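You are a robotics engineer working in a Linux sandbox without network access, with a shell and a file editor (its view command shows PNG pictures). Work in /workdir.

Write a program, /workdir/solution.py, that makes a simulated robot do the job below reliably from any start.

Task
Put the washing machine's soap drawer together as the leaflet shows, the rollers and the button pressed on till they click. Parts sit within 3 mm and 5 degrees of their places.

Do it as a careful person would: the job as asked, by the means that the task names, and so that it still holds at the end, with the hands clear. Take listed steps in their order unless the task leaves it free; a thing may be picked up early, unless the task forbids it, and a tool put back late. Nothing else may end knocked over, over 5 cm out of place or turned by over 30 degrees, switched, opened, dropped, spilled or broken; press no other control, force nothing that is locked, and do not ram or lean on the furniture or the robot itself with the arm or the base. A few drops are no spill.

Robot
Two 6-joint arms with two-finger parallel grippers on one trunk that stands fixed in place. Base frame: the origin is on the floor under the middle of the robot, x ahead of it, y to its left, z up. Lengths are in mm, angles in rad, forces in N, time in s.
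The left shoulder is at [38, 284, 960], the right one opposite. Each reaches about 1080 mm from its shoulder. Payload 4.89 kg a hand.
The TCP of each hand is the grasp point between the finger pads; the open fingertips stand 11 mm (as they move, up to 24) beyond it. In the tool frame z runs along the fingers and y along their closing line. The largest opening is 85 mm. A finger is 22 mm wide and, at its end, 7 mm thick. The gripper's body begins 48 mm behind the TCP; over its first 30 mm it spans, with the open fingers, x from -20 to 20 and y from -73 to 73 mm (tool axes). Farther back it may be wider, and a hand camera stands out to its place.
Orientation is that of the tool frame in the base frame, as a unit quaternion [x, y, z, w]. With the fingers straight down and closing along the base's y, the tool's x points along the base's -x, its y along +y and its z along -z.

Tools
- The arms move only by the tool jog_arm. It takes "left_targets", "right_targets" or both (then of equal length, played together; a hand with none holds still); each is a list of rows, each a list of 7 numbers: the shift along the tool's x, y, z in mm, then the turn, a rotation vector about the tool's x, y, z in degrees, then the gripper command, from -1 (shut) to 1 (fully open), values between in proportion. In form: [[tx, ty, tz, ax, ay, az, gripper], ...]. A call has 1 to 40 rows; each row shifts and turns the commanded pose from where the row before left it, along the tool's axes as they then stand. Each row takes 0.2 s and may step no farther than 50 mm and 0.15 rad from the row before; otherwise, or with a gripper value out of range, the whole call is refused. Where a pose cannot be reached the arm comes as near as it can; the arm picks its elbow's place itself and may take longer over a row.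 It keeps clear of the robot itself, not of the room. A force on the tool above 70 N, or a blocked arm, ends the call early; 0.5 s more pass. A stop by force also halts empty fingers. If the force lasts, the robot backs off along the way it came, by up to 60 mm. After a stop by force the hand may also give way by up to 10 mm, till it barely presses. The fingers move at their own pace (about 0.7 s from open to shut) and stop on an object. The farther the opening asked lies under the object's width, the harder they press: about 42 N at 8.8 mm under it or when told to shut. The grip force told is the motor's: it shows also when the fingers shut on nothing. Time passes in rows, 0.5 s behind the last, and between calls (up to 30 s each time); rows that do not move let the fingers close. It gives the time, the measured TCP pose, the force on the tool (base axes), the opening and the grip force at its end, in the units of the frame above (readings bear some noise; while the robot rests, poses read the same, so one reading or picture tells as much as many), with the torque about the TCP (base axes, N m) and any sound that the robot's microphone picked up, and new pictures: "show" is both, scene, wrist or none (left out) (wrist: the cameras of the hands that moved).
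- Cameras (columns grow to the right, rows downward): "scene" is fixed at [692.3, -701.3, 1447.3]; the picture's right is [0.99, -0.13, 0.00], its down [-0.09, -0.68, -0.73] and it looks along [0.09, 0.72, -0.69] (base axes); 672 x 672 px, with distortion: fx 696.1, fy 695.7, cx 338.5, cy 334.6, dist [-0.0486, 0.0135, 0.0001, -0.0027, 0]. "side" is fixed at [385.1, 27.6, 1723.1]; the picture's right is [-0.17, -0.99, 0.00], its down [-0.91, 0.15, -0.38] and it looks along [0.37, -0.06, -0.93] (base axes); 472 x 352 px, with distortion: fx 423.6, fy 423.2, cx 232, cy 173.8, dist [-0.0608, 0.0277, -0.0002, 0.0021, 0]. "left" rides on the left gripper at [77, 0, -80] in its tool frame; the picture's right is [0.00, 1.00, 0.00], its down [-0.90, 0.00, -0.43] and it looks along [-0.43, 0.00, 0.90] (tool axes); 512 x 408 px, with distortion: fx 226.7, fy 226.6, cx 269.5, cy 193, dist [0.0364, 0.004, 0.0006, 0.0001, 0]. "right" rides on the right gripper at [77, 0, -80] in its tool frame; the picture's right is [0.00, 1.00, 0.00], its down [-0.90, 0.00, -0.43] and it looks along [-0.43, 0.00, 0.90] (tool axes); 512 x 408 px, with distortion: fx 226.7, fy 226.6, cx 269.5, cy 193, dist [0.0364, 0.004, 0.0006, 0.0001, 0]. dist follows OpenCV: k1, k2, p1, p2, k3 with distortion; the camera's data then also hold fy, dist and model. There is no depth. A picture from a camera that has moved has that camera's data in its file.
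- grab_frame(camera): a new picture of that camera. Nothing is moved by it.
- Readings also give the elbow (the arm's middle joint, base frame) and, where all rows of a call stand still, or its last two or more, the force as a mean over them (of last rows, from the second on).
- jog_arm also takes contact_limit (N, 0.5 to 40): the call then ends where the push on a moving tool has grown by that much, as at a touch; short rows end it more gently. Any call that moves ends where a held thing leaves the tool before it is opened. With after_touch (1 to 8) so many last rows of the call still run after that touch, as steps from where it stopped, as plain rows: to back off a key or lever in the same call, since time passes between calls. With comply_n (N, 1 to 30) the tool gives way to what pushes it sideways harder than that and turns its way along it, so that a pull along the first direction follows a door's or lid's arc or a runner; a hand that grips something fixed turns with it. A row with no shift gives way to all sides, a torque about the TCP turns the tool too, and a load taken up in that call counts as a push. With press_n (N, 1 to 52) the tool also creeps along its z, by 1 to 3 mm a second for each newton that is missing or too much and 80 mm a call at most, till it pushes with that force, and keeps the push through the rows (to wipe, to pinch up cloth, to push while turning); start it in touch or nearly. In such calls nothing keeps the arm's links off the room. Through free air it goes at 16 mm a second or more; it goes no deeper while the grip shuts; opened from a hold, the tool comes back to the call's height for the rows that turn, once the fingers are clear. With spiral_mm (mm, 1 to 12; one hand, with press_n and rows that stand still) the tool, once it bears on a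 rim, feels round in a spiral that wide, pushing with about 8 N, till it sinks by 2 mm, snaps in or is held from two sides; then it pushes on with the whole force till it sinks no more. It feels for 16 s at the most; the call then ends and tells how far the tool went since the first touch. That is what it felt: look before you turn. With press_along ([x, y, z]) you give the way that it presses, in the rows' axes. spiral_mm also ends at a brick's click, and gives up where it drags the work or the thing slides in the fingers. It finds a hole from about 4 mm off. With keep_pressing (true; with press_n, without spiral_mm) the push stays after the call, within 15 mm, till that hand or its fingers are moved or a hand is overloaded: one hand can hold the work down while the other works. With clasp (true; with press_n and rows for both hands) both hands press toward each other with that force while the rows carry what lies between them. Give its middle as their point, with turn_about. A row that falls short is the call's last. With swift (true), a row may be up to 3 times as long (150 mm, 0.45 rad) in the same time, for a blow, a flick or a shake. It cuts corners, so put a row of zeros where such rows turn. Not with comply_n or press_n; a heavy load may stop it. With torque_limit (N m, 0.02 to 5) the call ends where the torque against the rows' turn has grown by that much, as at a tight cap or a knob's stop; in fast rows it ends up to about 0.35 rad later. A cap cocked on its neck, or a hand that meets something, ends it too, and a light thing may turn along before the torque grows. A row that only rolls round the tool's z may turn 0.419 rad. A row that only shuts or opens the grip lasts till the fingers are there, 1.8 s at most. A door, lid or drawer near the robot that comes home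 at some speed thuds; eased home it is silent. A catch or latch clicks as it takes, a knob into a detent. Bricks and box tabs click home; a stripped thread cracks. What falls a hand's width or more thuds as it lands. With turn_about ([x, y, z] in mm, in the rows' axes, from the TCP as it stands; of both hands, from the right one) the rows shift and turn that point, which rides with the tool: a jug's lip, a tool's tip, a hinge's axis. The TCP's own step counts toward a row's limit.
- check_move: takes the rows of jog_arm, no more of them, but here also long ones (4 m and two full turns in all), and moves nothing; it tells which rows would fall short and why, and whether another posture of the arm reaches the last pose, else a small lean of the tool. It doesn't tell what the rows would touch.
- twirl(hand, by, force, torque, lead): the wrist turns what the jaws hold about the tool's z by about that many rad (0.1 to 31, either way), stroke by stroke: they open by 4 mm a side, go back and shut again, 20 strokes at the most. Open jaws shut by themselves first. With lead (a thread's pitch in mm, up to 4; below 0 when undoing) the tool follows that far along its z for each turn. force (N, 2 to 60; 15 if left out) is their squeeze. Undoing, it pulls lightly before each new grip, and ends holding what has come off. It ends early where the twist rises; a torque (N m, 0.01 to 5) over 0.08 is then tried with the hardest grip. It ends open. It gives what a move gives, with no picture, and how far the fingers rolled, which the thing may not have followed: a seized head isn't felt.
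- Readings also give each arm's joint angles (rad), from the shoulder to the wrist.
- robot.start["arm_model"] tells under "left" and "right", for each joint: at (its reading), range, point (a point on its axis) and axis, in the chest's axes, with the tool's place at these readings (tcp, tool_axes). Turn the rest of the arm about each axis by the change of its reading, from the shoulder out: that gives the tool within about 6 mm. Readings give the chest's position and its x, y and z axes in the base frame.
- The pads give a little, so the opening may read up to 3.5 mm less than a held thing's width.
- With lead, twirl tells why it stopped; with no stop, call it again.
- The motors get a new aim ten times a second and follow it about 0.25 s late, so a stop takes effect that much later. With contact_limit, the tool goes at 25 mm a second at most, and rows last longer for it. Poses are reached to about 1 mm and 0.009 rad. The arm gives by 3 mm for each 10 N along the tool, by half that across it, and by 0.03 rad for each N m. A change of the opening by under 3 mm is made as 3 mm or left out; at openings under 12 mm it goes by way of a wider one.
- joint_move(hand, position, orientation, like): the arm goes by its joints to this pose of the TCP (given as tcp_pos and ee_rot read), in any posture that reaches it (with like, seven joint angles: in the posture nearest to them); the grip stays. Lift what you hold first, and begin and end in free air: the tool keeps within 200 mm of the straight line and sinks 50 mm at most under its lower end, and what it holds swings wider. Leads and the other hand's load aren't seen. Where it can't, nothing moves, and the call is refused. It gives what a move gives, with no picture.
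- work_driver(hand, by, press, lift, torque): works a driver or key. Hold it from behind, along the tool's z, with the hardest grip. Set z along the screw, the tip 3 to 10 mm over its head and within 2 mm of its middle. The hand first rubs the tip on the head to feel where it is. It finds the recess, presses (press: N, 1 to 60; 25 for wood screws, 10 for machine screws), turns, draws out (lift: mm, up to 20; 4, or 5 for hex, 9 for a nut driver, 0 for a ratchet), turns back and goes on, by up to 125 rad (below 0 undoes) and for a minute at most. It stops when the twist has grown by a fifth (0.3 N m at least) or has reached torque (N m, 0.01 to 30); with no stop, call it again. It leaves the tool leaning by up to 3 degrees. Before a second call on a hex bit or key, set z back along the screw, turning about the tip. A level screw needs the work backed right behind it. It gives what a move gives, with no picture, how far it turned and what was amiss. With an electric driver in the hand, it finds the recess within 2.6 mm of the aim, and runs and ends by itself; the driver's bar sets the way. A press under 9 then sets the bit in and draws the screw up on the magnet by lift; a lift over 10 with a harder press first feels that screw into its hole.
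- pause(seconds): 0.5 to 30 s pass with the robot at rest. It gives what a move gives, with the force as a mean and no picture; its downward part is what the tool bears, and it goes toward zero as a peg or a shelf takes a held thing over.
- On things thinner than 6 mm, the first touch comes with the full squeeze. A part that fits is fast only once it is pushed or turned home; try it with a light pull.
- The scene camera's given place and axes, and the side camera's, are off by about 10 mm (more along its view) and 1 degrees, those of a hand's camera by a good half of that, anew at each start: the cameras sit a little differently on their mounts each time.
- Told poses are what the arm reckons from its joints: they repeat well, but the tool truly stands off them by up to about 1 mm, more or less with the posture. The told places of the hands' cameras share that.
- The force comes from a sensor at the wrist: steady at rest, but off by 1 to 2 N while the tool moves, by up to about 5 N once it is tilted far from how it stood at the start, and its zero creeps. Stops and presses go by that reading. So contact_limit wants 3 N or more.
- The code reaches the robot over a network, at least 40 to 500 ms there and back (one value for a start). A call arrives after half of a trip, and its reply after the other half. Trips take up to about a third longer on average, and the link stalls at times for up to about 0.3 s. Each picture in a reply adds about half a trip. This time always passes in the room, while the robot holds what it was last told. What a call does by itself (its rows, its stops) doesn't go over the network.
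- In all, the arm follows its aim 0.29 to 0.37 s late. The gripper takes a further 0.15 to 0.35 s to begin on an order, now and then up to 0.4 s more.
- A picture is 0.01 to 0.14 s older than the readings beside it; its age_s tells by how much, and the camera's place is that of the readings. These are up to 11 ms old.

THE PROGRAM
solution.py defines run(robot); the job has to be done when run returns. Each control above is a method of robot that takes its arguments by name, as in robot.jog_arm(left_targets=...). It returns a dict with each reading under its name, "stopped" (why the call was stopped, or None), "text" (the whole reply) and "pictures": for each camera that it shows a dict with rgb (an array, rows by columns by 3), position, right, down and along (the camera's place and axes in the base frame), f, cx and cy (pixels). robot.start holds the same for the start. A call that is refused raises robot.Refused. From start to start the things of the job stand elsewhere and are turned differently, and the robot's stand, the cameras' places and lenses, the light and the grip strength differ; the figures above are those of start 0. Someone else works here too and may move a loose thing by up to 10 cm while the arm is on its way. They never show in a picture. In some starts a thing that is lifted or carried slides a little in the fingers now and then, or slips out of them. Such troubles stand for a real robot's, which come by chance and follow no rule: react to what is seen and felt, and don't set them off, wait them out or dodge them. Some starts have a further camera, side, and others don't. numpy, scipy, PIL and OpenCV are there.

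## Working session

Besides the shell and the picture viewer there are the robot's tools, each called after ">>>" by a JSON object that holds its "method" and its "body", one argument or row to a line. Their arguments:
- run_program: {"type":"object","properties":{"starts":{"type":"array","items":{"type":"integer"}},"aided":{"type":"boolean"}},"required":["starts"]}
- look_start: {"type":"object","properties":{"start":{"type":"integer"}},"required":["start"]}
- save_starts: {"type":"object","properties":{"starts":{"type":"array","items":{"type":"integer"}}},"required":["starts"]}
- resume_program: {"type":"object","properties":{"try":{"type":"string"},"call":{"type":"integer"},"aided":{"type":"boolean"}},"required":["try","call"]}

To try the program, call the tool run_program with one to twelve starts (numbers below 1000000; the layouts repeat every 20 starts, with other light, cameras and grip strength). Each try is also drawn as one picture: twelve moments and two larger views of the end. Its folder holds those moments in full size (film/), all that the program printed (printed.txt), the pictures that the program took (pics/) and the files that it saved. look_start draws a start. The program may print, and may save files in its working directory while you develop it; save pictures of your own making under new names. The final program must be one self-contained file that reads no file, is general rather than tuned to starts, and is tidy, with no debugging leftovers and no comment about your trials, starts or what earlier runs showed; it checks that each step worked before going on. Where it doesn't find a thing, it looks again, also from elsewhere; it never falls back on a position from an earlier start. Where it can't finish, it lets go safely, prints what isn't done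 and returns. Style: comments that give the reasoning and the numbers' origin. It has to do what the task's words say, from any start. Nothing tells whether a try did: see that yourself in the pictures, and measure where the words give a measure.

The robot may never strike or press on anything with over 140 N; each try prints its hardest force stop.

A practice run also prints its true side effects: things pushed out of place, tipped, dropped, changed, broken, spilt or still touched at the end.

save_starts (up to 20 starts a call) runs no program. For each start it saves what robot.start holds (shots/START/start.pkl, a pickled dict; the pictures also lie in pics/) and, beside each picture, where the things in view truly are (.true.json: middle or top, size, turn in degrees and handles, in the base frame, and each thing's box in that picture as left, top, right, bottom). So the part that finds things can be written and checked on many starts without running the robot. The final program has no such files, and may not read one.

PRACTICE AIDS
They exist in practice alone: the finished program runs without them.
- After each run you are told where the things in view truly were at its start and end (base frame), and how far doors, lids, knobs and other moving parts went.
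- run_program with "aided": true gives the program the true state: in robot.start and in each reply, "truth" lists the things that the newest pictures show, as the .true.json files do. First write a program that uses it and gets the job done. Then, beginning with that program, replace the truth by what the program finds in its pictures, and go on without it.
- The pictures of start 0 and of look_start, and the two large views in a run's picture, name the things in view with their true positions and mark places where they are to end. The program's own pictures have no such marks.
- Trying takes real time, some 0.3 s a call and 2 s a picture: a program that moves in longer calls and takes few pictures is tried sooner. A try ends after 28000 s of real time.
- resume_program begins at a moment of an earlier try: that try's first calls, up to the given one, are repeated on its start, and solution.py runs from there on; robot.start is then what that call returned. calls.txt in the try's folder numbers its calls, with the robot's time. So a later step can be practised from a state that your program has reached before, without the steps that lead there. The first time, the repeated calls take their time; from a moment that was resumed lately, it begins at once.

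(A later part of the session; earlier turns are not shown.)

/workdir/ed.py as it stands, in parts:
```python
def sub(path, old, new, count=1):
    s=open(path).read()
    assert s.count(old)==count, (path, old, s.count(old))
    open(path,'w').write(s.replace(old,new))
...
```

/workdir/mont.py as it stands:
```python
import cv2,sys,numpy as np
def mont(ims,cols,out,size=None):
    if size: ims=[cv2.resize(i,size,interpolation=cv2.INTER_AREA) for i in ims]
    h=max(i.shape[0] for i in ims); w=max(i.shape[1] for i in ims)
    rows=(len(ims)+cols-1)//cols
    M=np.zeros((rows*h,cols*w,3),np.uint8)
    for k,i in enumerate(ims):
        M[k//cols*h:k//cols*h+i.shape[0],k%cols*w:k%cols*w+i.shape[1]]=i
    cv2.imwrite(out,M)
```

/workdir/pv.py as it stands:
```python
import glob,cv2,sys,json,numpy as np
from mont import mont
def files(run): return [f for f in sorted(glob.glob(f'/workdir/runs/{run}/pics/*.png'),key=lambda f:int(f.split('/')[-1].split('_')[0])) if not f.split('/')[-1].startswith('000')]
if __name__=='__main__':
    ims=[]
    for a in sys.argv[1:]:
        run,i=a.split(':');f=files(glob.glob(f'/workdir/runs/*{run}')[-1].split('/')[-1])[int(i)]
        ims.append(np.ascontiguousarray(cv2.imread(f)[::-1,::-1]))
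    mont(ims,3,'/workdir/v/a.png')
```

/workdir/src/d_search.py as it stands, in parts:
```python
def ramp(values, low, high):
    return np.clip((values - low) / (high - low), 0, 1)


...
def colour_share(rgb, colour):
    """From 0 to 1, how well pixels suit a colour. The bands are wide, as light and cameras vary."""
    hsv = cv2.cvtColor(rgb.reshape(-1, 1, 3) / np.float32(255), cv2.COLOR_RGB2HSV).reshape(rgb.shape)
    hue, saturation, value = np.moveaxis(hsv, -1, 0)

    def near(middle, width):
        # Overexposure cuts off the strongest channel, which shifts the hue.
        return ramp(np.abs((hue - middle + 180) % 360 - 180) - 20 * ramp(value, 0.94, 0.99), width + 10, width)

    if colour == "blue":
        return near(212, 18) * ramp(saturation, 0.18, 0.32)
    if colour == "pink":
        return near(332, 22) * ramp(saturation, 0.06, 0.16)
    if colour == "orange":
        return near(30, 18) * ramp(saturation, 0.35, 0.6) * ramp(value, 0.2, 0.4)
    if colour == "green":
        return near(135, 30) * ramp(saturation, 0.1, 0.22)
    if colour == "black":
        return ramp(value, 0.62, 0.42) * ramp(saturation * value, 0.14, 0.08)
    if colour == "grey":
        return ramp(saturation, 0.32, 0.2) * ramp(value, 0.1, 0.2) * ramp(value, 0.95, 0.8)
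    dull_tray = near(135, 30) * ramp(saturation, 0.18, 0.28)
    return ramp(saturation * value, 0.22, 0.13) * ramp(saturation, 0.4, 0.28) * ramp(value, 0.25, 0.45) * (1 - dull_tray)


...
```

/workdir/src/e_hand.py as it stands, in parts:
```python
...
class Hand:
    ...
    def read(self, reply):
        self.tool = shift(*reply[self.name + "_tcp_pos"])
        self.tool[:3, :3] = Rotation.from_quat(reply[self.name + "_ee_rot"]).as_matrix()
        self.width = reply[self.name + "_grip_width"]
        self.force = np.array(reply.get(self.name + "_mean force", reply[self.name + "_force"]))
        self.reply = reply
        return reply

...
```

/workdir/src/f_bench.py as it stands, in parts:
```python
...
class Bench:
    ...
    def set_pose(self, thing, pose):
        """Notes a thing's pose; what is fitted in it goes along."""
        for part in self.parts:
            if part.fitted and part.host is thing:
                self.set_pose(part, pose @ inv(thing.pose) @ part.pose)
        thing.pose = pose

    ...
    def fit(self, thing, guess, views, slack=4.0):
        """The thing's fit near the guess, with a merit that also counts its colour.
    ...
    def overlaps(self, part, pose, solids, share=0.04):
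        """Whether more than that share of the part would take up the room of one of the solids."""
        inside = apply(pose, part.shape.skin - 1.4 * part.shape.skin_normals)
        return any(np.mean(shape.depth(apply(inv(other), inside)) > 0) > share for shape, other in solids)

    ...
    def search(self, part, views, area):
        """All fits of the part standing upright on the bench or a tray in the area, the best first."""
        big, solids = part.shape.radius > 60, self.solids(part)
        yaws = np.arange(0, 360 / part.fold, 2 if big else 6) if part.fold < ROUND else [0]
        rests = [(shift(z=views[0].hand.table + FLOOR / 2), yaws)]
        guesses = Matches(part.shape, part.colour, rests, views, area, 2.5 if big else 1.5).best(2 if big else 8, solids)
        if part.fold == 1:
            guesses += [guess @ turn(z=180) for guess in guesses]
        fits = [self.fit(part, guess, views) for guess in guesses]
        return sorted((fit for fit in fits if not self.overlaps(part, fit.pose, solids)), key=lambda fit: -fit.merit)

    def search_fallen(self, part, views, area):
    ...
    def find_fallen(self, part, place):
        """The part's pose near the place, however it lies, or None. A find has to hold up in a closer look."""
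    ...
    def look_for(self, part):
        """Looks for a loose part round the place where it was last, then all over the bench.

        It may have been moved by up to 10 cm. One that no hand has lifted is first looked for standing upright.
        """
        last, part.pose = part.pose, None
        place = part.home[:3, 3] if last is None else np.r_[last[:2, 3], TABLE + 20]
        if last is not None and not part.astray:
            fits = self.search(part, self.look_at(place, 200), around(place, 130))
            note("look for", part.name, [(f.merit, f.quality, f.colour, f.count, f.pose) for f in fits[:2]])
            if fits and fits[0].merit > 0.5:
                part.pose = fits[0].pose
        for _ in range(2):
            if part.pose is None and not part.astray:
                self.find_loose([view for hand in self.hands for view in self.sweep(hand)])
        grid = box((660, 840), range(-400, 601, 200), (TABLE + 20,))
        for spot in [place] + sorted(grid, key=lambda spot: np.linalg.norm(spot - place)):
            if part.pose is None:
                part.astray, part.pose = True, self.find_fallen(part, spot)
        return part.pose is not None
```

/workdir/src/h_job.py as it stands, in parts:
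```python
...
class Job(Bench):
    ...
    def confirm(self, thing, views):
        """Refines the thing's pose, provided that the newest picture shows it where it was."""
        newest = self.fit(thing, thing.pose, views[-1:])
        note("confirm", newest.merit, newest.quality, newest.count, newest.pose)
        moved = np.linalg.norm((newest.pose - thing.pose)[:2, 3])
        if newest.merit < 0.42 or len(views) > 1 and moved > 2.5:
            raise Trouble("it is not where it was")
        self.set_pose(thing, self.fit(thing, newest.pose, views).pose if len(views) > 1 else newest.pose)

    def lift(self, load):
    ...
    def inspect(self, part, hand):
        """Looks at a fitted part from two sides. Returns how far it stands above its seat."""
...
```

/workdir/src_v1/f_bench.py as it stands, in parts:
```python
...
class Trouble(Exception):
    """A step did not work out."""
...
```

```bash
cd /workdir && cat /tmp/after; grep -n "TROUBLE\|confirm\|look for" runs/028_start4405/log.txt | cut -c1-200 | head -60; echo; grep -n "TROUBLE\|look for\|find comb" runs/028_start4001/log.txt | cut -c1-260 | head -30
```

```text
4001 conf piin 92 blin 96 tuin 86 pico 87 blco 87 coco 73 flfl 79 lero 90 riro 93 bubu 73 papa 90
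4001 find piin 92/42 blin 88/38 papa 82/52 flfl 82/0 pico 85/42 blco 86/36 bubu 71/0 coco 71/66 tuin 81/75 tuin 75/26 lero 77/76 riro 76/43
4102 conf piin 95 blin 95 tuin 72 pico 97 blco 99 coco 69 flfl 79 lero 85 riro 86 bubu 63 papa 91
4102 find piin 88/52 blin 89/44 papa 83/61 flfl 78/0 pico 81/42 blco 79/34 bubu 68/0 coco 70/40 tuin 79/78 tuin 78/27 lero 78/76 riro 76/38
4203 conf piin 96 blin 84 tuin 72 pico 96 blco 100 coco 81 flfl 80 lero 76 riro 88 bubu 84 papa 89
4203 find piin 90/37 blin 90/61 papa 87/60 flfl 84/0 pico 77/36 blco 86/40 bubu 75/0 coco 62/42 tuin 78/76 tuin 76/29 lero 79/78 riro 78/33
4304 conf piin 92 blin 95 tuin 73 pico 99 blco 99 coco 82 flfl 91 lero 90 riro 92 bubu 76 papa 86
4304 find piin 90/50 blin 91/41 papa 79/59 flfl 76/0 pico 82/42 blco 81/37 bubu 76/0 coco 68/55 tuin 81/81 tuin 81/28 lero 79/77 riro 77/33
4405 conf piin 97 blin 96 tuin 68 pico 22 blco 98 coco 58 flfl 74 lero 92 riro 83 bubu 76 papa 83
4405 find piin 85/50 blin 88/45 papa 88/67 flfl 84/0 pico 51/21 blco 86/40 bubu 74/15 coco 68/16 tuin 76/72 tuin 72/31 lero 83/77 riro 77/46
4506 conf piin 96 blin 91 tuin 81 pico 100 blco 100 coco 71 flfl 81 lero 92 riro 94 bubu 81 papa 93
4506 find piin 93/54 blin 91/48 papa 79/39 flfl 82/45 pico 87/38 blco 89/41 bubu 78/0 coco 77/46 tuin 83/78 tuin 78/34 lero 85/83 riro 83/43
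4607 conf piin 96 blin 96 tuin 75 pico 100 blco 100 coco 74 flfl 77 lero 91 riro 92 bubu 77 papa 88
4607 find piin 87/41 blin 89/49 papa 88/65 flfl 81/0 pico 87/36 blco 90/41 bubu 76/0 coco 66/45 tuin 82/78 tuin 78/37 lero 86/82 riro 82/32
4708 conf piin 96 blin 96 tuin 78 pico 100 blco 98 coco 64 flfl 77 lero 82 riro 83 bubu 84 papa 89
4708 find piin 86/49 blin 88/43 papa 87/62 flfl 73/0 pico 86/40 blco 85/37 bubu 71/31 coco 72/37 tuin 79/73 tuin 73/33 lero 78/77 riro 77/44
4809 conf piin 97 blin 93 tuin 73 pico 90 blco 99 coco 70 flfl 86 lero 74 riro 90 bubu 91 papa 87
4809 find piin 94/0 blin 88/45 papa 82/61 flfl 82/77 pico 84/41 blco 86/37 bubu 73/0 coco 79/13 tuin 82/80 tuin 80/20 lero 75/71 riro 71/19
4910 conf piin 94 blin 95 tuin 53 pico 99 blco 99 coco 71 flfl 68 lero 90 riro 85 bubu 51 papa 78
4910 find piin 88/40 blin 87/36 papa 85/62 flfl 78/42 pico 84/40 blco 82/32 bubu 70/0 coco 65/31 tuin 84/81 tuin 81/27 lero 77/75 riro 75/37
5011 conf piin 95 blin 96 tuin 75 pico 100 blco 98 coco 56 flfl 74 lero 79 riro 78 bubu 71 papa 82
5011 find piin 96/41 blin 93/46 papa 89/66 flfl 82/33 pico 94/46 blco 88/38 bubu 68/7 coco 69/39 tuin 80/79 tuin 79/33 lero 84/81 riro 81/26
5112 conf piin 95 blin 93 tuin 78 pico 98 blco 98 coco 64 flfl 72 lero 84 riro 86 bubu 60 papa 86
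5112 find piin 96/47 blin 87/50 papa 84/59 flfl 77/39 pico 89/41 blco 90/43 bubu 70/5 coco 69/45 tuin 81/75 tuin 75/33 lero 75/71 riro 71/35
19:[26] confirm 0.97 0.97 270 <848.25 332.49 739.70 yaw 18.11 rv [-0.   -0.02]>
20:[27] confirm 0.98 0.98 328 <848.17 332.59 739.71 yaw 18.17 rv [-0.   -0.04]>
50:[33] confirm 0.96 0.96 230 <837.57 111.29 743.98 yaw 2.46 rv [-0.02 -0.  ]>
51:[34] confirm 0.99 0.99 328 <837.82 111.71 744.09 yaw 2.55 rv [-0.03 -0.02]>
79:[40] confirm 0.61 0.69 75 <679.02 103.97 747.12 yaw 3.54 rv [ 0. -0.]>
80:[41] confirm 0.70 0.78 136 <677.73 103.04 748.53 yaw 4.04 rv [ 0.   -0.01]>
100:[47] confirm 0.67 0.71 77 <675.30 194.27 745.83 yaw 6.83 rv [-0.   -0.01]>
101:[48] confirm 0.76 0.80 136 <674.61 194.40 745.65 yaw 3.28 rv [-0.   -0.01]>
121:[54] confirm 0.31 0.90 150 <740.66 302.91 739.66 yaw 56.04 rv [-0. -0.]>
122:[54] TROUBLE pink cover it is not where it was
123:[58] look for pink cover ((0.69 0.91 0.42 602 <740.39 303.04 740.07 yaw 55.92 rv [-0. -0.]>) (0.26 0.45 0.33 620 <733.11 292.26 739.95 yaw 55.98 rv [-0. -0.]>))
125:[59] confirm 0.30 0.95 150 <740.26 303.18 739.98 yaw 56.12 rv [-0.  0.]>
126:[59] TROUBLE pink cover it is not where it was
127:[63] look for pink cover ((0.79 0.92 0.47 602 <740.47 302.97 739.75 yaw 55.99 rv [-0. -0.]>) (0.29 0.45 0.37 620 <733.17 292.24 739.70 yaw 55.90 rv [-0. -0.]>))
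129:[64] confirm 0.29 0.97 150 <740.42 303.06 739.94 yaw 56.00 rv [-0. -0.]>
130:[64] TROUBLE pink cover it is not where it was
131:[68] look for pink cover ((0.50 0.90 0.31 602 <740.26 303.12 740.37 yaw 56.00 rv [-0.  0.]>) (0.21 0.47 0.26 620 <733.11 292.50 740.27 yaw 56.02 rv [0. 0.]>))
133:[69] confirm 0.29 0.97 150 <740.41 303.07 739.85 yaw 56.13 rv [-0.  0.]>
134:[69] TROUBLE pink cover it is not where it was
135:[73] look for pink cover ((0.59 0.94 0.34 601 <740.43 303.11 739.62 yaw 55.95 rv [0. 0.]>) (0.22 0.46 0.27 620 <733.02 292.27 740.07 yaw 56.17 rv [-0.  0.]>))
137:[74] confirm 0.27 0.89 150 <740.63 303.72 739.24 yaw 56.35 rv [0. 0.]>
138:[74] TROUBLE pink cover it is not where it was
139:[78] look for pink cover ((0.48 0.90 0.29 602 <740.31 303.07 740.24 yaw 55.99 rv [-0.  0.]>) (0.19 0.46 0.23 602 <741.92 294.76 740.70 yaw 145.77 rv [ 0. -0.]>))
149:[89] confirm 0.73 0.88 150 <740.33 303.69 739.71 yaw 56.22 rv [ 0. -0.]>
150:[90] confirm 0.36 0.95 167 <740.30 303.34 740.19 yaw 55.91 rv [ 0.01 -0.  ]>
151:[90] TROUBLE pink cover it is not where it was
152:[94] look for pink cover ((0.63 0.91 0.38 601 <740.35 303.04 739.84 yaw 56.02 rv [-0.  0.]>) (0.25 0.46 0.31 620 <733.09 292.28 739.85 yaw 56.10 rv [-0. -0.]>))
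154:[95] confirm 0.23 0.89 150 <740.54 303.45 739.00 yaw 56.23 rv [-0.  0.]>
155:[95] TROUBLE pink cover it is not where it was
156:[99] look for pink cover ((0.46 0.92 0.27 602 <740.35 303.02 739.65 yaw 55.98 rv [-0. -0.]>) (0.18 0.46 0.23 620 <732.91 292.08 739.92 yaw 56.10 rv [-0. -0.]>))
166:[110] confirm 0.39 0.89 150 <740.51 303.45 739.15 yaw 56.19 rv [-0. -0.]>
167:[110] TROUBLE pink cover it is not where it was
168:[114] look for pink cover ((0.60 0.90 0.37 602 <740.36 303.23 739.91 yaw 55.91 rv [-0.  0.]>) (0.24 0.46 0.30 620 <733.15 292.59 739.81 yaw 55.93 rv [-0. -0.]>))
170:[115] confirm 0.50 0.91 150 <740.43 303.12 739.34 yaw 56.09 rv [-0.  0.]>
171:[116] confirm 0.95 0.96 171 <740.43 303.25 740.17 yaw 56.04 rv [ 0. -0.]>
187:[122] confirm 0.99 0.99 146 <749.69 107.63 743.97 yaw 2.55 rv [ 0. -0.]>
188:[123] confirm 0.99 0.99 150 <749.75 107.89 744.24 yaw 2.55 rv [ 0.   -0.01]>
203:[129] confirm 0.58 0.65 89 <725.03 -285.23 742.80 yaw 174.11 rv [-0.01 -0.03]>
204:[130] confirm 0.80 0.91 145 <725.57 -285.79 742.73 yaw 174.11 rv [-0.01 -0.04]>
224:[136] confirm 0.79 0.79 89 <714.92 -384.68 741.96 yaw -5.79 rv [-0.   -0.03]>
225:[137] confirm 0.74 0.74 145 <715.51 -385.32 742.85 yaw -5.74 rv [-0.   -0.04]>
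243:[143] confirm 0.96 0.96 90 <666.00 -269.42 744.29 yaw -0.10 rv [ 0. -0.]>
244:[144] confirm 0.92 0.94 86 <665.72 -269.63 744.92 yaw 0.05 rv [ 0. -0.]>
282:[153] confirm 0.84 0.84 77 <653.23 -389.39 744.56 yaw 0.26 rv [-0. -0.]>
283:[154] confirm 0.84 0.88 90 <653.81 -388.83 744.86 yaw 0.50 rv [-0. -0.]>
321:[163] confirm 0.76 0.76 76 <659.17 -329.27 746.98 yaw -1.53 rv [-0. -0.]>
322:[164] confirm 0.77 0.87 92 <658.85 -329.33 746.51 yaw -2.54 rv [ 0. -0.]>
353:[173] confirm 0.60 0.96 145 <787.78 -340.67 743.14 yaw -5.90 rv [ 0.01 -0.01]>
354:[174] confirm 0.56 0.94 176 <786.88 -341.84 744.07 yaw -5.87 rv [ 0.02 -0.01]>

10:[25] find comb ((0.72 0.75 0.79 799 <757.24 -181.37 745.07 yaw -2.92 rv [-0.01 -0.01]>) (0.67 0.78 0.68 158 <569.93 -350.37 740.23 yaw -0.66 rv [-3.73 -2.73]>))
```

```bash
cd /workdir && python3 pv.py 4405:54 4405:55 4405:56 4405:57 4405:2 4405:15; grep -c TROUBLE runs/028*/log.txt; grep TROUBLE runs/028*/log.txt | cut -c1-150
```

```text
runs/028_start4001/log.txt:0
runs/028_start4102/log.txt:0
runs/028_start4203/log.txt:0
runs/028_start4304/log.txt:0
runs/028_start4405/log.txt:8
runs/028_start4506/log.txt:0
runs/028_start4607/log.txt:0
runs/028_start4708/log.txt:0
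runs/028_start4809/log.txt:0
runs/028_start4910/log.txt:11
runs/028_start5011/log.txt:0
runs/028_start5112/log.txt:0
runs/028_start4405/log.txt:[54] TROUBLE pink cover it is not where it was
runs/028_start4405/log.txt:[59] TROUBLE pink cover it is not where it was
runs/028_start4405/log.txt:[64] TROUBLE pink cover it is not where it was
runs/028_start4405/log.txt:[69] TROUBLE pink cover it is not where it was
runs/028_start4405/log.txt:[74] TROUBLE pink cover it is not where it was
runs/028_start4405/log.txt:[90] TROUBLE pink cover it is not where it was
runs/028_start4405/log.txt:[95] TROUBLE pink cover it is not where it was
runs/028_start4405/log.txt:[110] TROUBLE pink cover it is not where it was
runs/028_start4910/log.txt:[43] TROUBLE tube in the pink insert it is not where it was
runs/028_start4910/log.txt:[48] TROUBLE tube in the pink insert it is not where it was
runs/028_start4910/log.txt:[53] TROUBLE tube in the pink insert it is not where it was
runs/028_start4910/log.txt:[68] TROUBLE tube in the pink insert it is not where it was
runs/028_start4910/log.txt:[73] TROUBLE tube in the pink insert it is not where it was
runs/028_start4910/log.txt:[78] TROUBLE tube in the pink insert it is not where it was
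runs/028_start4910/log.txt:[83] TROUBLE tube in the pink insert it is not where it was
runs/028_start4910/log.txt:[88] TROUBLE tube in the pink insert it is not where it was
runs/028_start4910/log.txt:[100] TROUBLE tube in the blue insert it is not where it was
runs/028_start4910/log.txt:[105] TROUBLE tube in the blue insert it is not where it was
runs/028_start4910/log.txt:[110] TROUBLE tube in the blue insert it is not where it was
```

View /workdir/v/a.png

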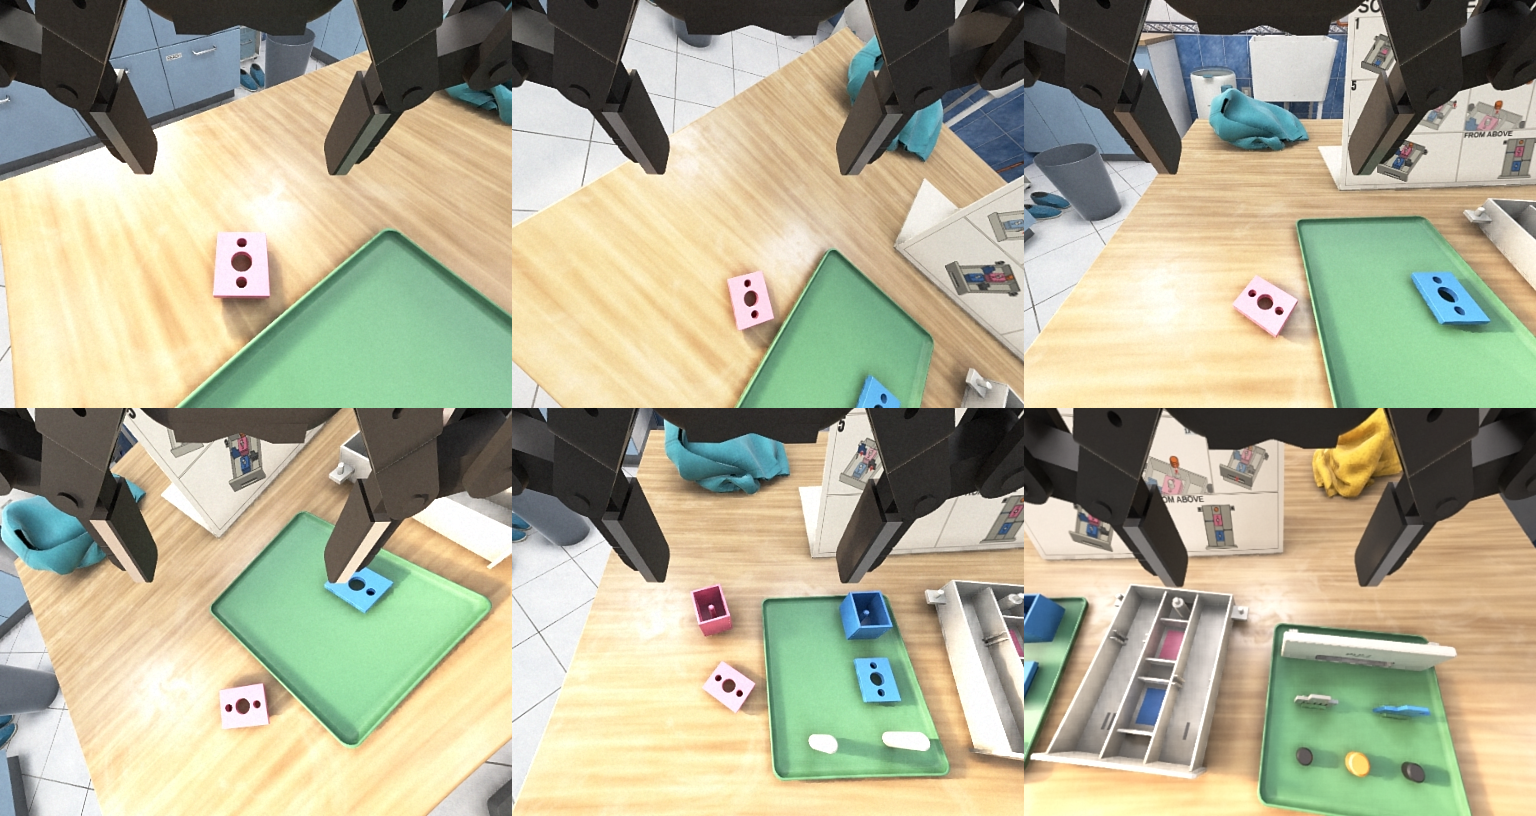

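```bash
cd /workdir && python3 - <<'E'
import glob,re
for f in sorted(glob.glob('runs/0[12]*/log.txt')):
    L=open(f).read().split('\n')
    for i,l in enumerate(L):
        if 'not where it was' in l and 'TROUBLE' in l:
            c=L[i-1]; nx=[x for x in L[i:i+8] if 'look for' in x or 'fallen' in x]
            m=re.search(r'<(\S+) (\S+)',c); n=re.search(r'<(\S+) (\S+)',nx[0]) if nx else None
            d=((float(m[1])-float(n[1]))**2+(float(m[2])-float(n[2]))**2)**.5 if m and n else -1
            print(f.split('/')[1], l.split('TROUBLE ')[1][:14], c.split('<')[0], 'd=%.1f'%d)
E
cat src/b_parts.py
```

```text
011_start12 the pink inser [1] pick pink insert 0.39 582  d=37.9
016_start107 right roller i [90] confirm 0.00 0.00 90  d=83.0
016_start108 pink insert it [27] confirm 0.00 0.09 328  d=75.3
016_start110 button it is n [100] confirm 0.00 0.00 92  d=92.5
017_start101 blue insert it [37] confirm 0.15 0.19 332  d=29.3
018_start113 button it is n [99] confirm 0.00 0.03 92  d=87.6
018_start121 pink cover it  [58] confirm 0.00 0.06 150  d=65.1
018_start130 comb it is not [71] confirm 0.16 0.41 116  d=104.0
020_start2101 pink cover it  [61] confirm 0.00 0.00 154  d=88.6
020_start2303 blue insert it [34] confirm 0.00 0.05 328  d=98.1
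020_start2606 left roller it [83] confirm 0.00 0.00 90  d=68.1
020_start2707 comb it is not [71] confirm 0.12 0.28 89  d=181.5
020_start3014 left roller it [88] confirm 0.00 0.00 90  d=76.3
020_start3115 pink insert it [68] confirm 0.28 0.28 328  d=411.0
020_start3115 pink insert it [72] confirm 0.28 0.31 236  d=5.0
020_start3115 pink insert it [96] confirm 0.32 0.39 192  d=-1.0
021_start2 tube in the bl [47] confirm 0.13 0.18 97  d=-1.0
021_start2 right roller i [84] confirm 0.00 0.00 90  d=-1.0
022_start200 panel it is no [199] confirm 0.61 0.83 115  d=-1.0
022_start200 panel it is no [209] confirm 0.65 0.89 114  d=-1.0
022_start201 pink insert it [27] confirm 0.01 0.21 332  d=98.1
022_start203 left roller it [97] confirm 0.50 0.70 110  d=-1.0
022_start203 left roller it [107] confirm 0.55 0.76 109  d=-1.0
022_start203 left roller it [117] confirm 0.50 0.77 107  d=-1.0
024_start3115 blue insert it [34] confirm 0.00 0.11 328  d=51.3
025_start3115 blue insert it [14] confirm 0.00 0.14 328  d=51.3
026_start201 blue cover it  [127] confirm 0.31 0.36 146  d=13.5
026_start207 blue insert it [34] confirm 0.00 0.06 328  d=63.3
026_start210 blue cover it  [177] confirm 0.00 0.02 146  d=54.5
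028_start4405 pink cover it  [54] confirm 0.31 0.90 150  d=0.3
028_start4405 pink cover it  [59] confirm 0.30 0.95 150  d=0.3
028_start4405 pink cover it  [64] confirm 0.29 0.97 150  d=0.2
028_start4405 pink cover it  [69] confirm 0.29 0.97 150  d=0.0
028_start4405 pink cover it  [74] confirm 0.27 0.89 150  d=0.7
028_start4405 pink cover it  [90] confirm 0.36 0.95 167  d=0.3
028_start4405 pink cover it  [95] confirm 0.23 0.89 150  d=0.5
028_start4405 pink cover it  [110] confirm 0.39 0.89 150  d=0.3
028_start4910 tube in the pi [43] confirm 0.35 0.54 76  d=0.2
028_start4910 tube in the pi [48] confirm 0.38 0.58 76  d=0.3
028_start4910 tube in the pi [53] confirm 0.39 0.58 76  d=0.3
028_start4910 tube in the pi [68] confirm 0.36 0.56 77  d=0.0
028_start4910 tube in the pi [73] confirm 0.40 0.60 75  d=0.3
028_start4910 tube in the pi [78] confirm 0.39 0.57 77  d=0.2
028_start4910 tube in the pi [83] confirm 0.37 0.57 77  d=0.0
028_start4910 tube in the pi [88] confirm 0.37 0.57 76  d=0.3
028_start4910 tube in the bl [100] confirm 0.37 0.57 76  d=0.4
028_start4910 tube in the bl [105] confirm 0.39 0.59 76  d=0.1
028_start4910 tube in the bl [110] confirm 0.42 0.62 76  d=0.3

# ---------------------------------------------------------------------------
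# The kit. Sizes were measured in close pictures from the hand cameras. Each frame has its
# origin in the middle of the foot; once assembled, all have x from the drawer's front to its
# rear, y to the left and z up.
# ---------------------------------------------------------------------------

TABLE = 740.0                               # rough height of the bench; each hand measures it anew
FLOOR = 4.0                                 # thickness of the shell's floor and of the trays
POCKETS = {"blue": -50.0, "pink": 36.0}     # x of the pockets with the coloured labels
PINS = ((93.0, 92.0), (93.0, -92.0))        # the rollers' pins
POST = (90.0, 0.0)                          # the button's pin

SHELL = Shape(
    [box((-112, -108), (-82, 82), (0, 50)), box((-108, 112), (-78, 78), (0, FLOOR)),
     box((109, 112), (-78, 78), (0, 40)), lathe((8, 0), (8, 36), x=POST[0]),
     lathe((4, 36), (4, 44.5), x=POST[0], count=16)]
    + mirrored(box((-108, 112), (75, 78), (0, 40)), box((-108, 112), (22.8, 25.8), (0, 34)),
               box((82, 104), (78, 102), (17, 22)), lathe((4, 22), (4, 33.3), x=93, y=92, count=16))
    + [box((x + side * 28.8, x + side * 31.8), (-23, 23), (0, 26)) for x in POCKETS.values() for side in (-1, 1)],
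    marks=[(rectangle((x - 22, x + 22), (-17, 17), FLOOR + 0.3), UP) for x in POCKETS.values()],
    spacing=4.0, sharp_foot=False)
INSERT = Shape([box((-28, 28), (-22, 22), (0, 3)), lathe((4, 0), (4, 33), (3, 34), count=16)]
               + mirrored(box((-28, 28), (19, 22), (0, 44))) + mirrored(box((25, 28), (-22, 22), (0, 44)), axis=0))
BORE = [(ring(4.2, 0, count=48), -UP)]  # closely sampled, as it alone tells a round part's foot from its top
TUBE = Shape([lathe((8, 0), (8, 58), (6, 60))], BORE, spacing=2.0)
COVER = Shape([box((-28, 28), (-22, 22), (7, 13))] + mirrored(box((-24.5, 24.5), (16.5, 18.5), (0, 7)))
              + mirrored(box((22.5, 24.5), (-18.5, 18.5), (0, 7)), axis=0),
              marks=[(ring(radius, z, x, count=count), side * UP) for z, side in ((13, 1), (7, -1))
                     for radius, x, count in ((9, 0, 24), (4.5, 17.5, 12), (4.5, -17.5, 12))])
PLATE = Shape([box((-2, 2), (-24, 24), (0, 36)), box((-2, 2), (-11, 11), (0, 56))], spacing=2.0)
HOLDER = Shape(mirrored(box((3, 6), (-15, 15), (0, 14)), axis=0))  # a plate stands in one on its tray
ROLLER = Shape([lathe((8.9, 0), (8.9, 13), (7, 15))], BORE, spacing=2.0)
BUTTON = Shape([lathe((11, 0), (11, 14), (9, 16))], BORE, spacing=2.0)
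PANEL = Shape([rounded((-10.5, 1.5), (-96, 96), (0, 68), 3), box((1, 7), (-86, 86), (50, 53))]
              + mirrored(box((1, 11), (86, 90), (0, 53)), box((7, 11), (78.7, 86), (0, 53))), spacing=4.0)


def tray(x, y):
    """A tray with these half sizes; its rim is 3 mm thick and 12 mm high."""
    return Shape([box((-x, x), (-y, y), (0, FLOOR))] + mirrored(box((-x, x), (y - 3, y), (0, 12)))
                 + mirrored(box((x - 3, x), (-y, y), (0, 12)), axis=0), spacing=20.0)


X, Y = np.eye(3)[:2]
ROUND = 24  # the fold of round things


class Thing:
    """Something on the bench.

    fold: it looks the same after any of so many equal turns about its z.
    pinches: where it can be held, as (point, closing direction, width).
    """
    shape, fold, pinches = None, 1, ()

    def __init__(self, name, colour):
        self.name, self.colour = name, colour
        self.turns = [turn(z=360 * k / self.fold) for k in range(self.fold)]
        self.pose = None
        self.astray = False  # whether it may lie in any way, not having been set down properly


class Shell(Thing):
    shape, pinches = SHELL, [((-110, 0, 50), X, 4), ((110.5, 50, 40), X, 3)]


class Part(Thing):
    """A part that goes straight down onto its seat, a pose in its host's frame.

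    Heights above the seat: at 'entry' its foot is level with the first thing it has to pass, below
    'guided' it is past every rim that it could stand on, and from 'spare' down it may be let go.
    probe, firm: the pushes (N) with which it is tried above 'guided', and driven in below. The
    fingers' friction passes on no more than the latter.
    presses: where the shut fingertips can press on it, as (point, closing direction).
    rocks: from up to this tilt it falls back on its foot.
    """
    entry = guided = spare = rocks = 0
    probe, firm, presses, clicks = 9, 16, (), False

    def __init__(self, name, colour, host, seat):
        super().__init__(name, colour)
        self.host, self.seat = host, seat
        self.fitted = self.clicked = self.done = False

    @property
    def home(self):
        return self.host.pose @ self.seat

    def is_like(self, other):
        return (self.shape, self.colour) == (other.shape, other.colour)

    def is_in_line(self, pose):
        """Whether in this pose it has entered its seat and needs no more than a push from above."""
        steps = (step_between(self.home @ like, pose, self.shape.middle) for like in self.turns)
        step = min(steps, key=lambda step: abs(step[5]))
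        return (np.linalg.norm(step[:2]) < 3 and step[2] < self.guided + 2
                and np.linalg.norm(step[3:5]) < 8 and abs(step[5]) < 8)


class Insert(Part):
    shape, fold, entry, guided, spare, probe, firm, rocks = INSERT, 2, 30, 20.5, 10, 20, 27, 30
    pinches = [((0, 0, 38), Y, 44), ((0, 0, 38), X, 56)]
    presses = [((0, 3.5, 34), Y), ((3.5, 0, 34), X)]  # one fingertip on the pin in its middle


class Tube(Part):
    shape, fold, entry, guided, spare = TUBE, ROUND, 38, 24, 15
    pinches, presses = [((0, 0, 54), Y, 16)], [((0, 0, 60), Y)]


class Cover(Part):
    shape, fold, entry, guided, spare, rocks = COVER, 2, 29, 5.5, 5, 75
    pinches = [((0, 0, 10), Y, 44), ((0, 0, 10), X, 56)]
    presses = [((21, 0, 13), X), ((21, 0, 13), Y)]  # beside the tube


class Plate(Part):
    """Held across its tab, it faces the hand's camera and can't cock in its slot."""
    shape, fold, entry, guided, spare = PLATE, 2, 36, 14, 10
    pinches, presses = [((0, 0, 52), Y, 22)], [((0, 0, 56), Y)]


class Roller(Part):
    shape, fold, entry, guided, rocks, clicks = ROLLER, ROUND, 12, 8, 30, True
    pinches, presses = [((0, 0, 10), Y, 18)], [((0, 0, 15), Y)]


class Button(Part):
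    shape, fold, entry, guided, rocks, clicks = BUTTON, ROUND, 9, 5.5, 30, True
    pinches, presses = [((0, 0, 10), Y, 22)], [((0, 0, 16), Y)]


class Panel(Part):
    shape, entry, guided, spare = PANEL, 50, 45, 10
    pinches, presses = [((-4.5, 0, 62), X, 12)], [((-4.5, 0, 68), Y), ((-4.5, 0, 68), X)]


def leaflet_order(shell):
    """The parts in the order of the leaflet's steps."""
    inserts = [Insert(colour + " insert", colour, shell, shift(POCKETS[colour], 0, FLOOR)) for colour in ("pink", "blue")]
    return (inserts
            + [Tube("tube in the " + insert.name, "white", insert, shift(z=6)) for insert in inserts]
            + [Cover(insert.colour + " cover", insert.colour, insert, shift(z=38)) for insert in inserts]
            + [Plate("comb", "grey", shell, shift(-18, -50.4, FLOOR)),
               Plate("flap", "blue", shell, shift(32, 50.4, FLOOR))]
            + [Roller(side + " roller", "black", shell, shift(*pin, 22)) for side, pin in zip(("left", "right"), PINS)]
            + [Button("button", "orange", shell, shift(*POST, 36)), Panel("panel", "white", shell, shift(x=-114.3))])
```

```bash
cd /workdir && cp -r src src_028 && cat ed.py && PYTHONPATH=. python3 - <<'E'
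from ed import *
import inspect
print(inspect.signature(sub))
E
```

```text
def sub(path, old, new, count=1):
    s=open(path).read()
    assert s.count(old)==count, (path, old, s.count(old))
    open(path,'w').write(s.replace(old,new))
def between(path, start, end, new):
    s=open(path).read()
    assert s.count(start)==1, (start, s.count(start))
    a=s.index(start); b=s.index(end,a) if end else len(s)
    open(path,'w').write(s[:a]+new+s[b:])
(path, old, new, count=1)
```

```bash
cd /workdir && PYTHONPATH=. python3 - <<'E'
from ed import *
sub('src/d_search.py','''    hue, saturation, value = np.moveaxis(hsv, -1, 0)

    def near(middle, width):
        # Overexposure cuts off the strongest channel, which shifts the hue.
        return ramp(np.abs((hue - middle + 180) % 360 - 180) - 20 * ramp(value, 0.94, 0.99), width + 10, width)
''','''    hue, saturation, value = np.moveaxis(hsv, -1, 0)
    # Overexposure cuts off the strongest channel, which shifts the hue and washes out a pale colour.
    glare = ramp(value, 0.94, 0.99)

    def near(middle, width):
        return ramp(np.abs((hue - middle + 180) % 360 - 180) - 20 * glare, width + 10, width)
''')
sub('src/d_search.py','''near(332, 22) * ramp(saturation, 0.06, 0.16)''','''near(332, 22) * ramp(saturation * (1 + 2 * glare), 0.06, 0.16)''')
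sub('src/f_bench.py','''        return sorted((fit for fit in fits if not self.overlaps(part, fit.pose, solids)), key=lambda fit: -fit.merit)
''','''        # Few edge points, as at the rim of a single picture, are more easily matched by chance.
        return sorted((fit for fit in fits if not self.overlaps(part, fit.pose, solids)),
                      key=lambda fit: -fit.merit * fit.count ** 0.15)
''')
sub('src/f_bench.py','''                part.astray, part.pose = True, self.find_fallen(part, spot)
        return part.pose is not None
''','''                part.astray, part.pose = True, self.find_fallen(part, spot)
        if part.pose is not None and last is not None:
            part.stayed = np.linalg.norm((part.pose - last)[:2, 3]) < 2
        return part.pose is not None
''')
sub('src/b_parts.py','''        self.astray = False  # whether it may lie in any way, not having been set down properly
''','''        self.astray = False  # whether it may lie in any way, not having been set down properly
        self.stayed = False  # whether the last search found it just where it had been
''')
sub('src/h_job.py','''        """Refines the thing's pose, provided that the newest picture shows it where it was."""
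''','''        """Refines the thing's pose, provided that the newest picture shows it where it was.

        A poor picture doesn't count against a search from four sides that has just found it there.
        """
''')
sub('src/h_job.py','''        if newest.merit < 0.42 or len(views) > 1 and moved > 2.5:
            raise Trouble("it is not where it was")
        self.set_pose(thing, self.fit(thing, newest.pose, views).pose if len(views) > 1 else newest.pose)
''','''        if (newest.merit + newest.quality) / 2 > 0.42 and (len(views) == 1 or moved < 2.5):
            self.set_pose(thing, self.fit(thing, newest.pose, views).pose if len(views) > 1 else newest.pose)
        elif not thing.stayed:
            raise Trouble("it is not where it was")
''')
E
cat mk.sh dev.py | head -60; ./mk.sh dbg.py exp6.py; time ./p2.sh t25.py > /tmp/after2; cat /tmp/after2
```

```text
#!/bin/bash
cat /workdir/src/*.py "$@" > /workdir/solution.py
import glob,pickle,sys,time,types
for f in sorted(glob.glob('/workdir/src/*.py')): exec(compile(open(f).read(),f,'exec'))
from mont import mont
np.set_printoptions(precision=2,suppress=True,linewidth=200)
class H:
    def __init__(s): s.mount=np.eye(4)
def mkview(p,hands):
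    T=shift(*p['tcp']);T[:3,:3]=p['R'];return View(p,hands[p['hand']],T,p['w'])
def draw(view,items,s=2,crop=None,reach=2,hand=False):
    im=cv2.resize(view.rgb[:,:,::-1].clip(0,255).astype(np.uint8),None,fx=s,fy=s,interpolation=cv2.INTER_CUBIC)
    allp=[]
    for sh,pose in items:
        pts,ac,miss,h=measure_edges(sh,pose,view,reach,[o for o in items if o[1] is not pose])
        if not len(pts): continue
        for q,m,hh in zip(view.project(pts),miss,h):
            c=(0,255,0) if abs(m)<0.9 and hh>5 else (0,0,255);allp.append(q)
            cv2.circle(im,tuple(((q+0.5)*s-0.5).round().astype(int).tolist()),1,c,-1)
    if hand:
        sh=hand_shape(view.width)
        for q in view.project(apply(view.tool,sh.points[sh.edges_seen(apply(inv(view.tool),view.camera[:3,3]))])): cv2.circle(im,tuple(((q+0.5)*s-0.5).round().astype(int).tolist()),1,(0,255,255),-1)
    if crop and allp:
        c=((np.min(allp,0)+np.max(allp,0))/2*s).astype(int);im=cv2.getRectSubPix(im,(crop,crop),(float(c[0]),float(c[1])))
    return np.ascontiguousarray(im[::-1,::-1])
def ps(T): return '(%.2f %.2f %.2f) yaw %.2f rv %s'%(*T[:3,3],yaw_of(T),rotvec(T@turn(0,0,-yaw_of(T)))[:2])
def note(*a): pass
class FakeRobot: pass
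def load(run,start=0):
    D=pickle.load(open(f'/workdir/runs/{run}/D.pkl','rb'))
    r=FakeRobot();r.start=pickle.load(open(f'/workdir/shots/{start}/start.pkl','rb'))
    b=Bench(r);hs={h.name:h for h in b.hands}
    for n,h in hs.items(): h.mount=D['mounts'][n];h.table=739.9
    return b,[mkview(p,hs) for p in D['views']],D
4001 conf piin 92 blin 96 tuin 86 pico 87 blco 87 coco 73 flfl 79 lero 90 riro 93 bubu 73 papa 90
4001 find piin 92/42 blin 88/38 papa 82/52 flfl 82/0 pico 85/42 blco 86/36 bubu 71/0 coco 71/66 tuin 81/75 tuin 75/25 lero 76/77 riro 77/43
4102 conf piin 95 blin 95 tuin 72 pico 97 blco 99 coco 69 flfl 79 lero 85 riro 86 bubu 63 papa 91
4102 find piin 88/41 blin 89/44 papa 83/61 flfl 78/0 pico 81/42 blco 79/34 bubu 68/0 coco 70/39 tuin 79/78 tuin 78/25 lero 78/76 riro 76/38
4203 conf piin 96 blin 84 tuin 72 pico 96 blco 100 coco 81 flfl 80 lero 76 riro 88 bubu 84 papa 89
4203 find piin 90/37 blin 90/61 papa 87/60 flfl 84/0 pico 77/36 blco 86/40 bubu 75/0 coco 62/42 tuin 78/76 tuin 76/29 lero 78/79 riro 79/33
4304 conf piin 92 blin 95 tuin 73 pico 99 blco 99 coco 82 flfl 91 lero 90 riro 92 bubu 76 papa 86
4304 find piin 90/50 blin 91/41 papa 79/59 flfl 76/0 pico 82/42 blco 81/37 bubu 76/0 coco 68/55 tuin 81/81 tuin 81/28 lero 79/77 riro 77/33
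4405 conf piin 97 blin 96 tuin 68 pico 26 blco 98 coco 58 flfl 74 lero 92 riro 83 bubu 76 papa 83
4405 find piin 85/46 blin 88/45 papa 88/67 flfl 84/0 pico 81/38 blco 86/40 bubu 74/15 coco 68/16 tuin 76/72 tuin 72/31 lero 83/77 riro 77/46
4506 conf piin 96 blin 91 tuin 81 pico 100 blco 100 coco 71 flfl 81 lero 92 riro 94 bubu 81 papa 93
4506 find piin 93/54 blin 91/48 papa 79/39 flfl 82/45 pico 87/38 blco 89/41 bubu 78/0 coco 77/46 tuin 83/78 tuin 78/34 lero 85/83 riro 83/43
4607 conf piin 96 blin 96 tuin 75 pico 100 blco 100 coco 74 flfl 77 lero 91 riro 92 bubu 77 papa 88
4607 find piin 87/41 blin 89/49 papa 88/65 flfl 81/0 pico 87/36 blco 90/41 bubu 76/0 coco 66/45 tuin 82/78 tuin 78/37 lero 86/82 riro 82/32
4708 conf piin 96 blin 96 tuin 78 pico 100 blco 98 coco 64 flfl 77 lero 82 riro 83 bubu 84 papa 89
4708 find piin 86/49 blin 88/43 papa 87/62 flfl 73/0 pico 86/40 blco 85/37 bubu 71/31 coco 72/37 tuin 79/73 tuin 73/32 lero 77/78 riro 78/44
4809 conf piin 97 blin 93 tuin 73 pico 90 blco 99 coco 70 flfl 86 lero 74 riro 90 bubu 91 papa 87
4809 find piin 94/0 blin 88/45 papa 82/61 flfl 82/77 pico 84/41 blco 86/37 bubu 73/0 coco 79/13 tuin 82/80 tuin 80/20 lero 75/71 riro 71/19
4910 conf piin 94 blin 95 tuin 53 pico 99 blco 99 coco 71 flfl 68 lero 90 riro 85 bubu 51 papa 78
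4910 find piin 88/40 blin 87/36 papa 85/62 flfl 78/42 pico 84/40 blco 82/32 bubu 70/0 coco 65/31 tuin 84/81 tuin 81/25 lero 77/75 riro 75/37
5011 conf piin 95 blin 96 tuin 75 pico 100 blco 98 coco 56 flfl 74 lero 79 riro 78 bubu 71 papa 82
5011 find piin 96/41 blin 93/46 papa 89/66 flfl 82/33 pico 94/46 blco 88/38 bubu 68/7 coco 69/39 tuin 80/79 tuin 79/31 lero 84/81 riro 81/26
5112 conf piin 95 blin 93 tuin 78 pico 98 blco 98 coco 64 flfl 72 lero 84 riro 86 bubu 60 papa 86
5112 find piin 96/47 blin 87/50 papa 84/59 flfl 77/39 pico 89/41 blco 90/43 bubu 70/5 coco 69/45 tuin 81/75 tuin 75/33 lero 75/71 riro 71/35
real	2m48.804s
user	5m31.132s
sys	0m2.324s
```

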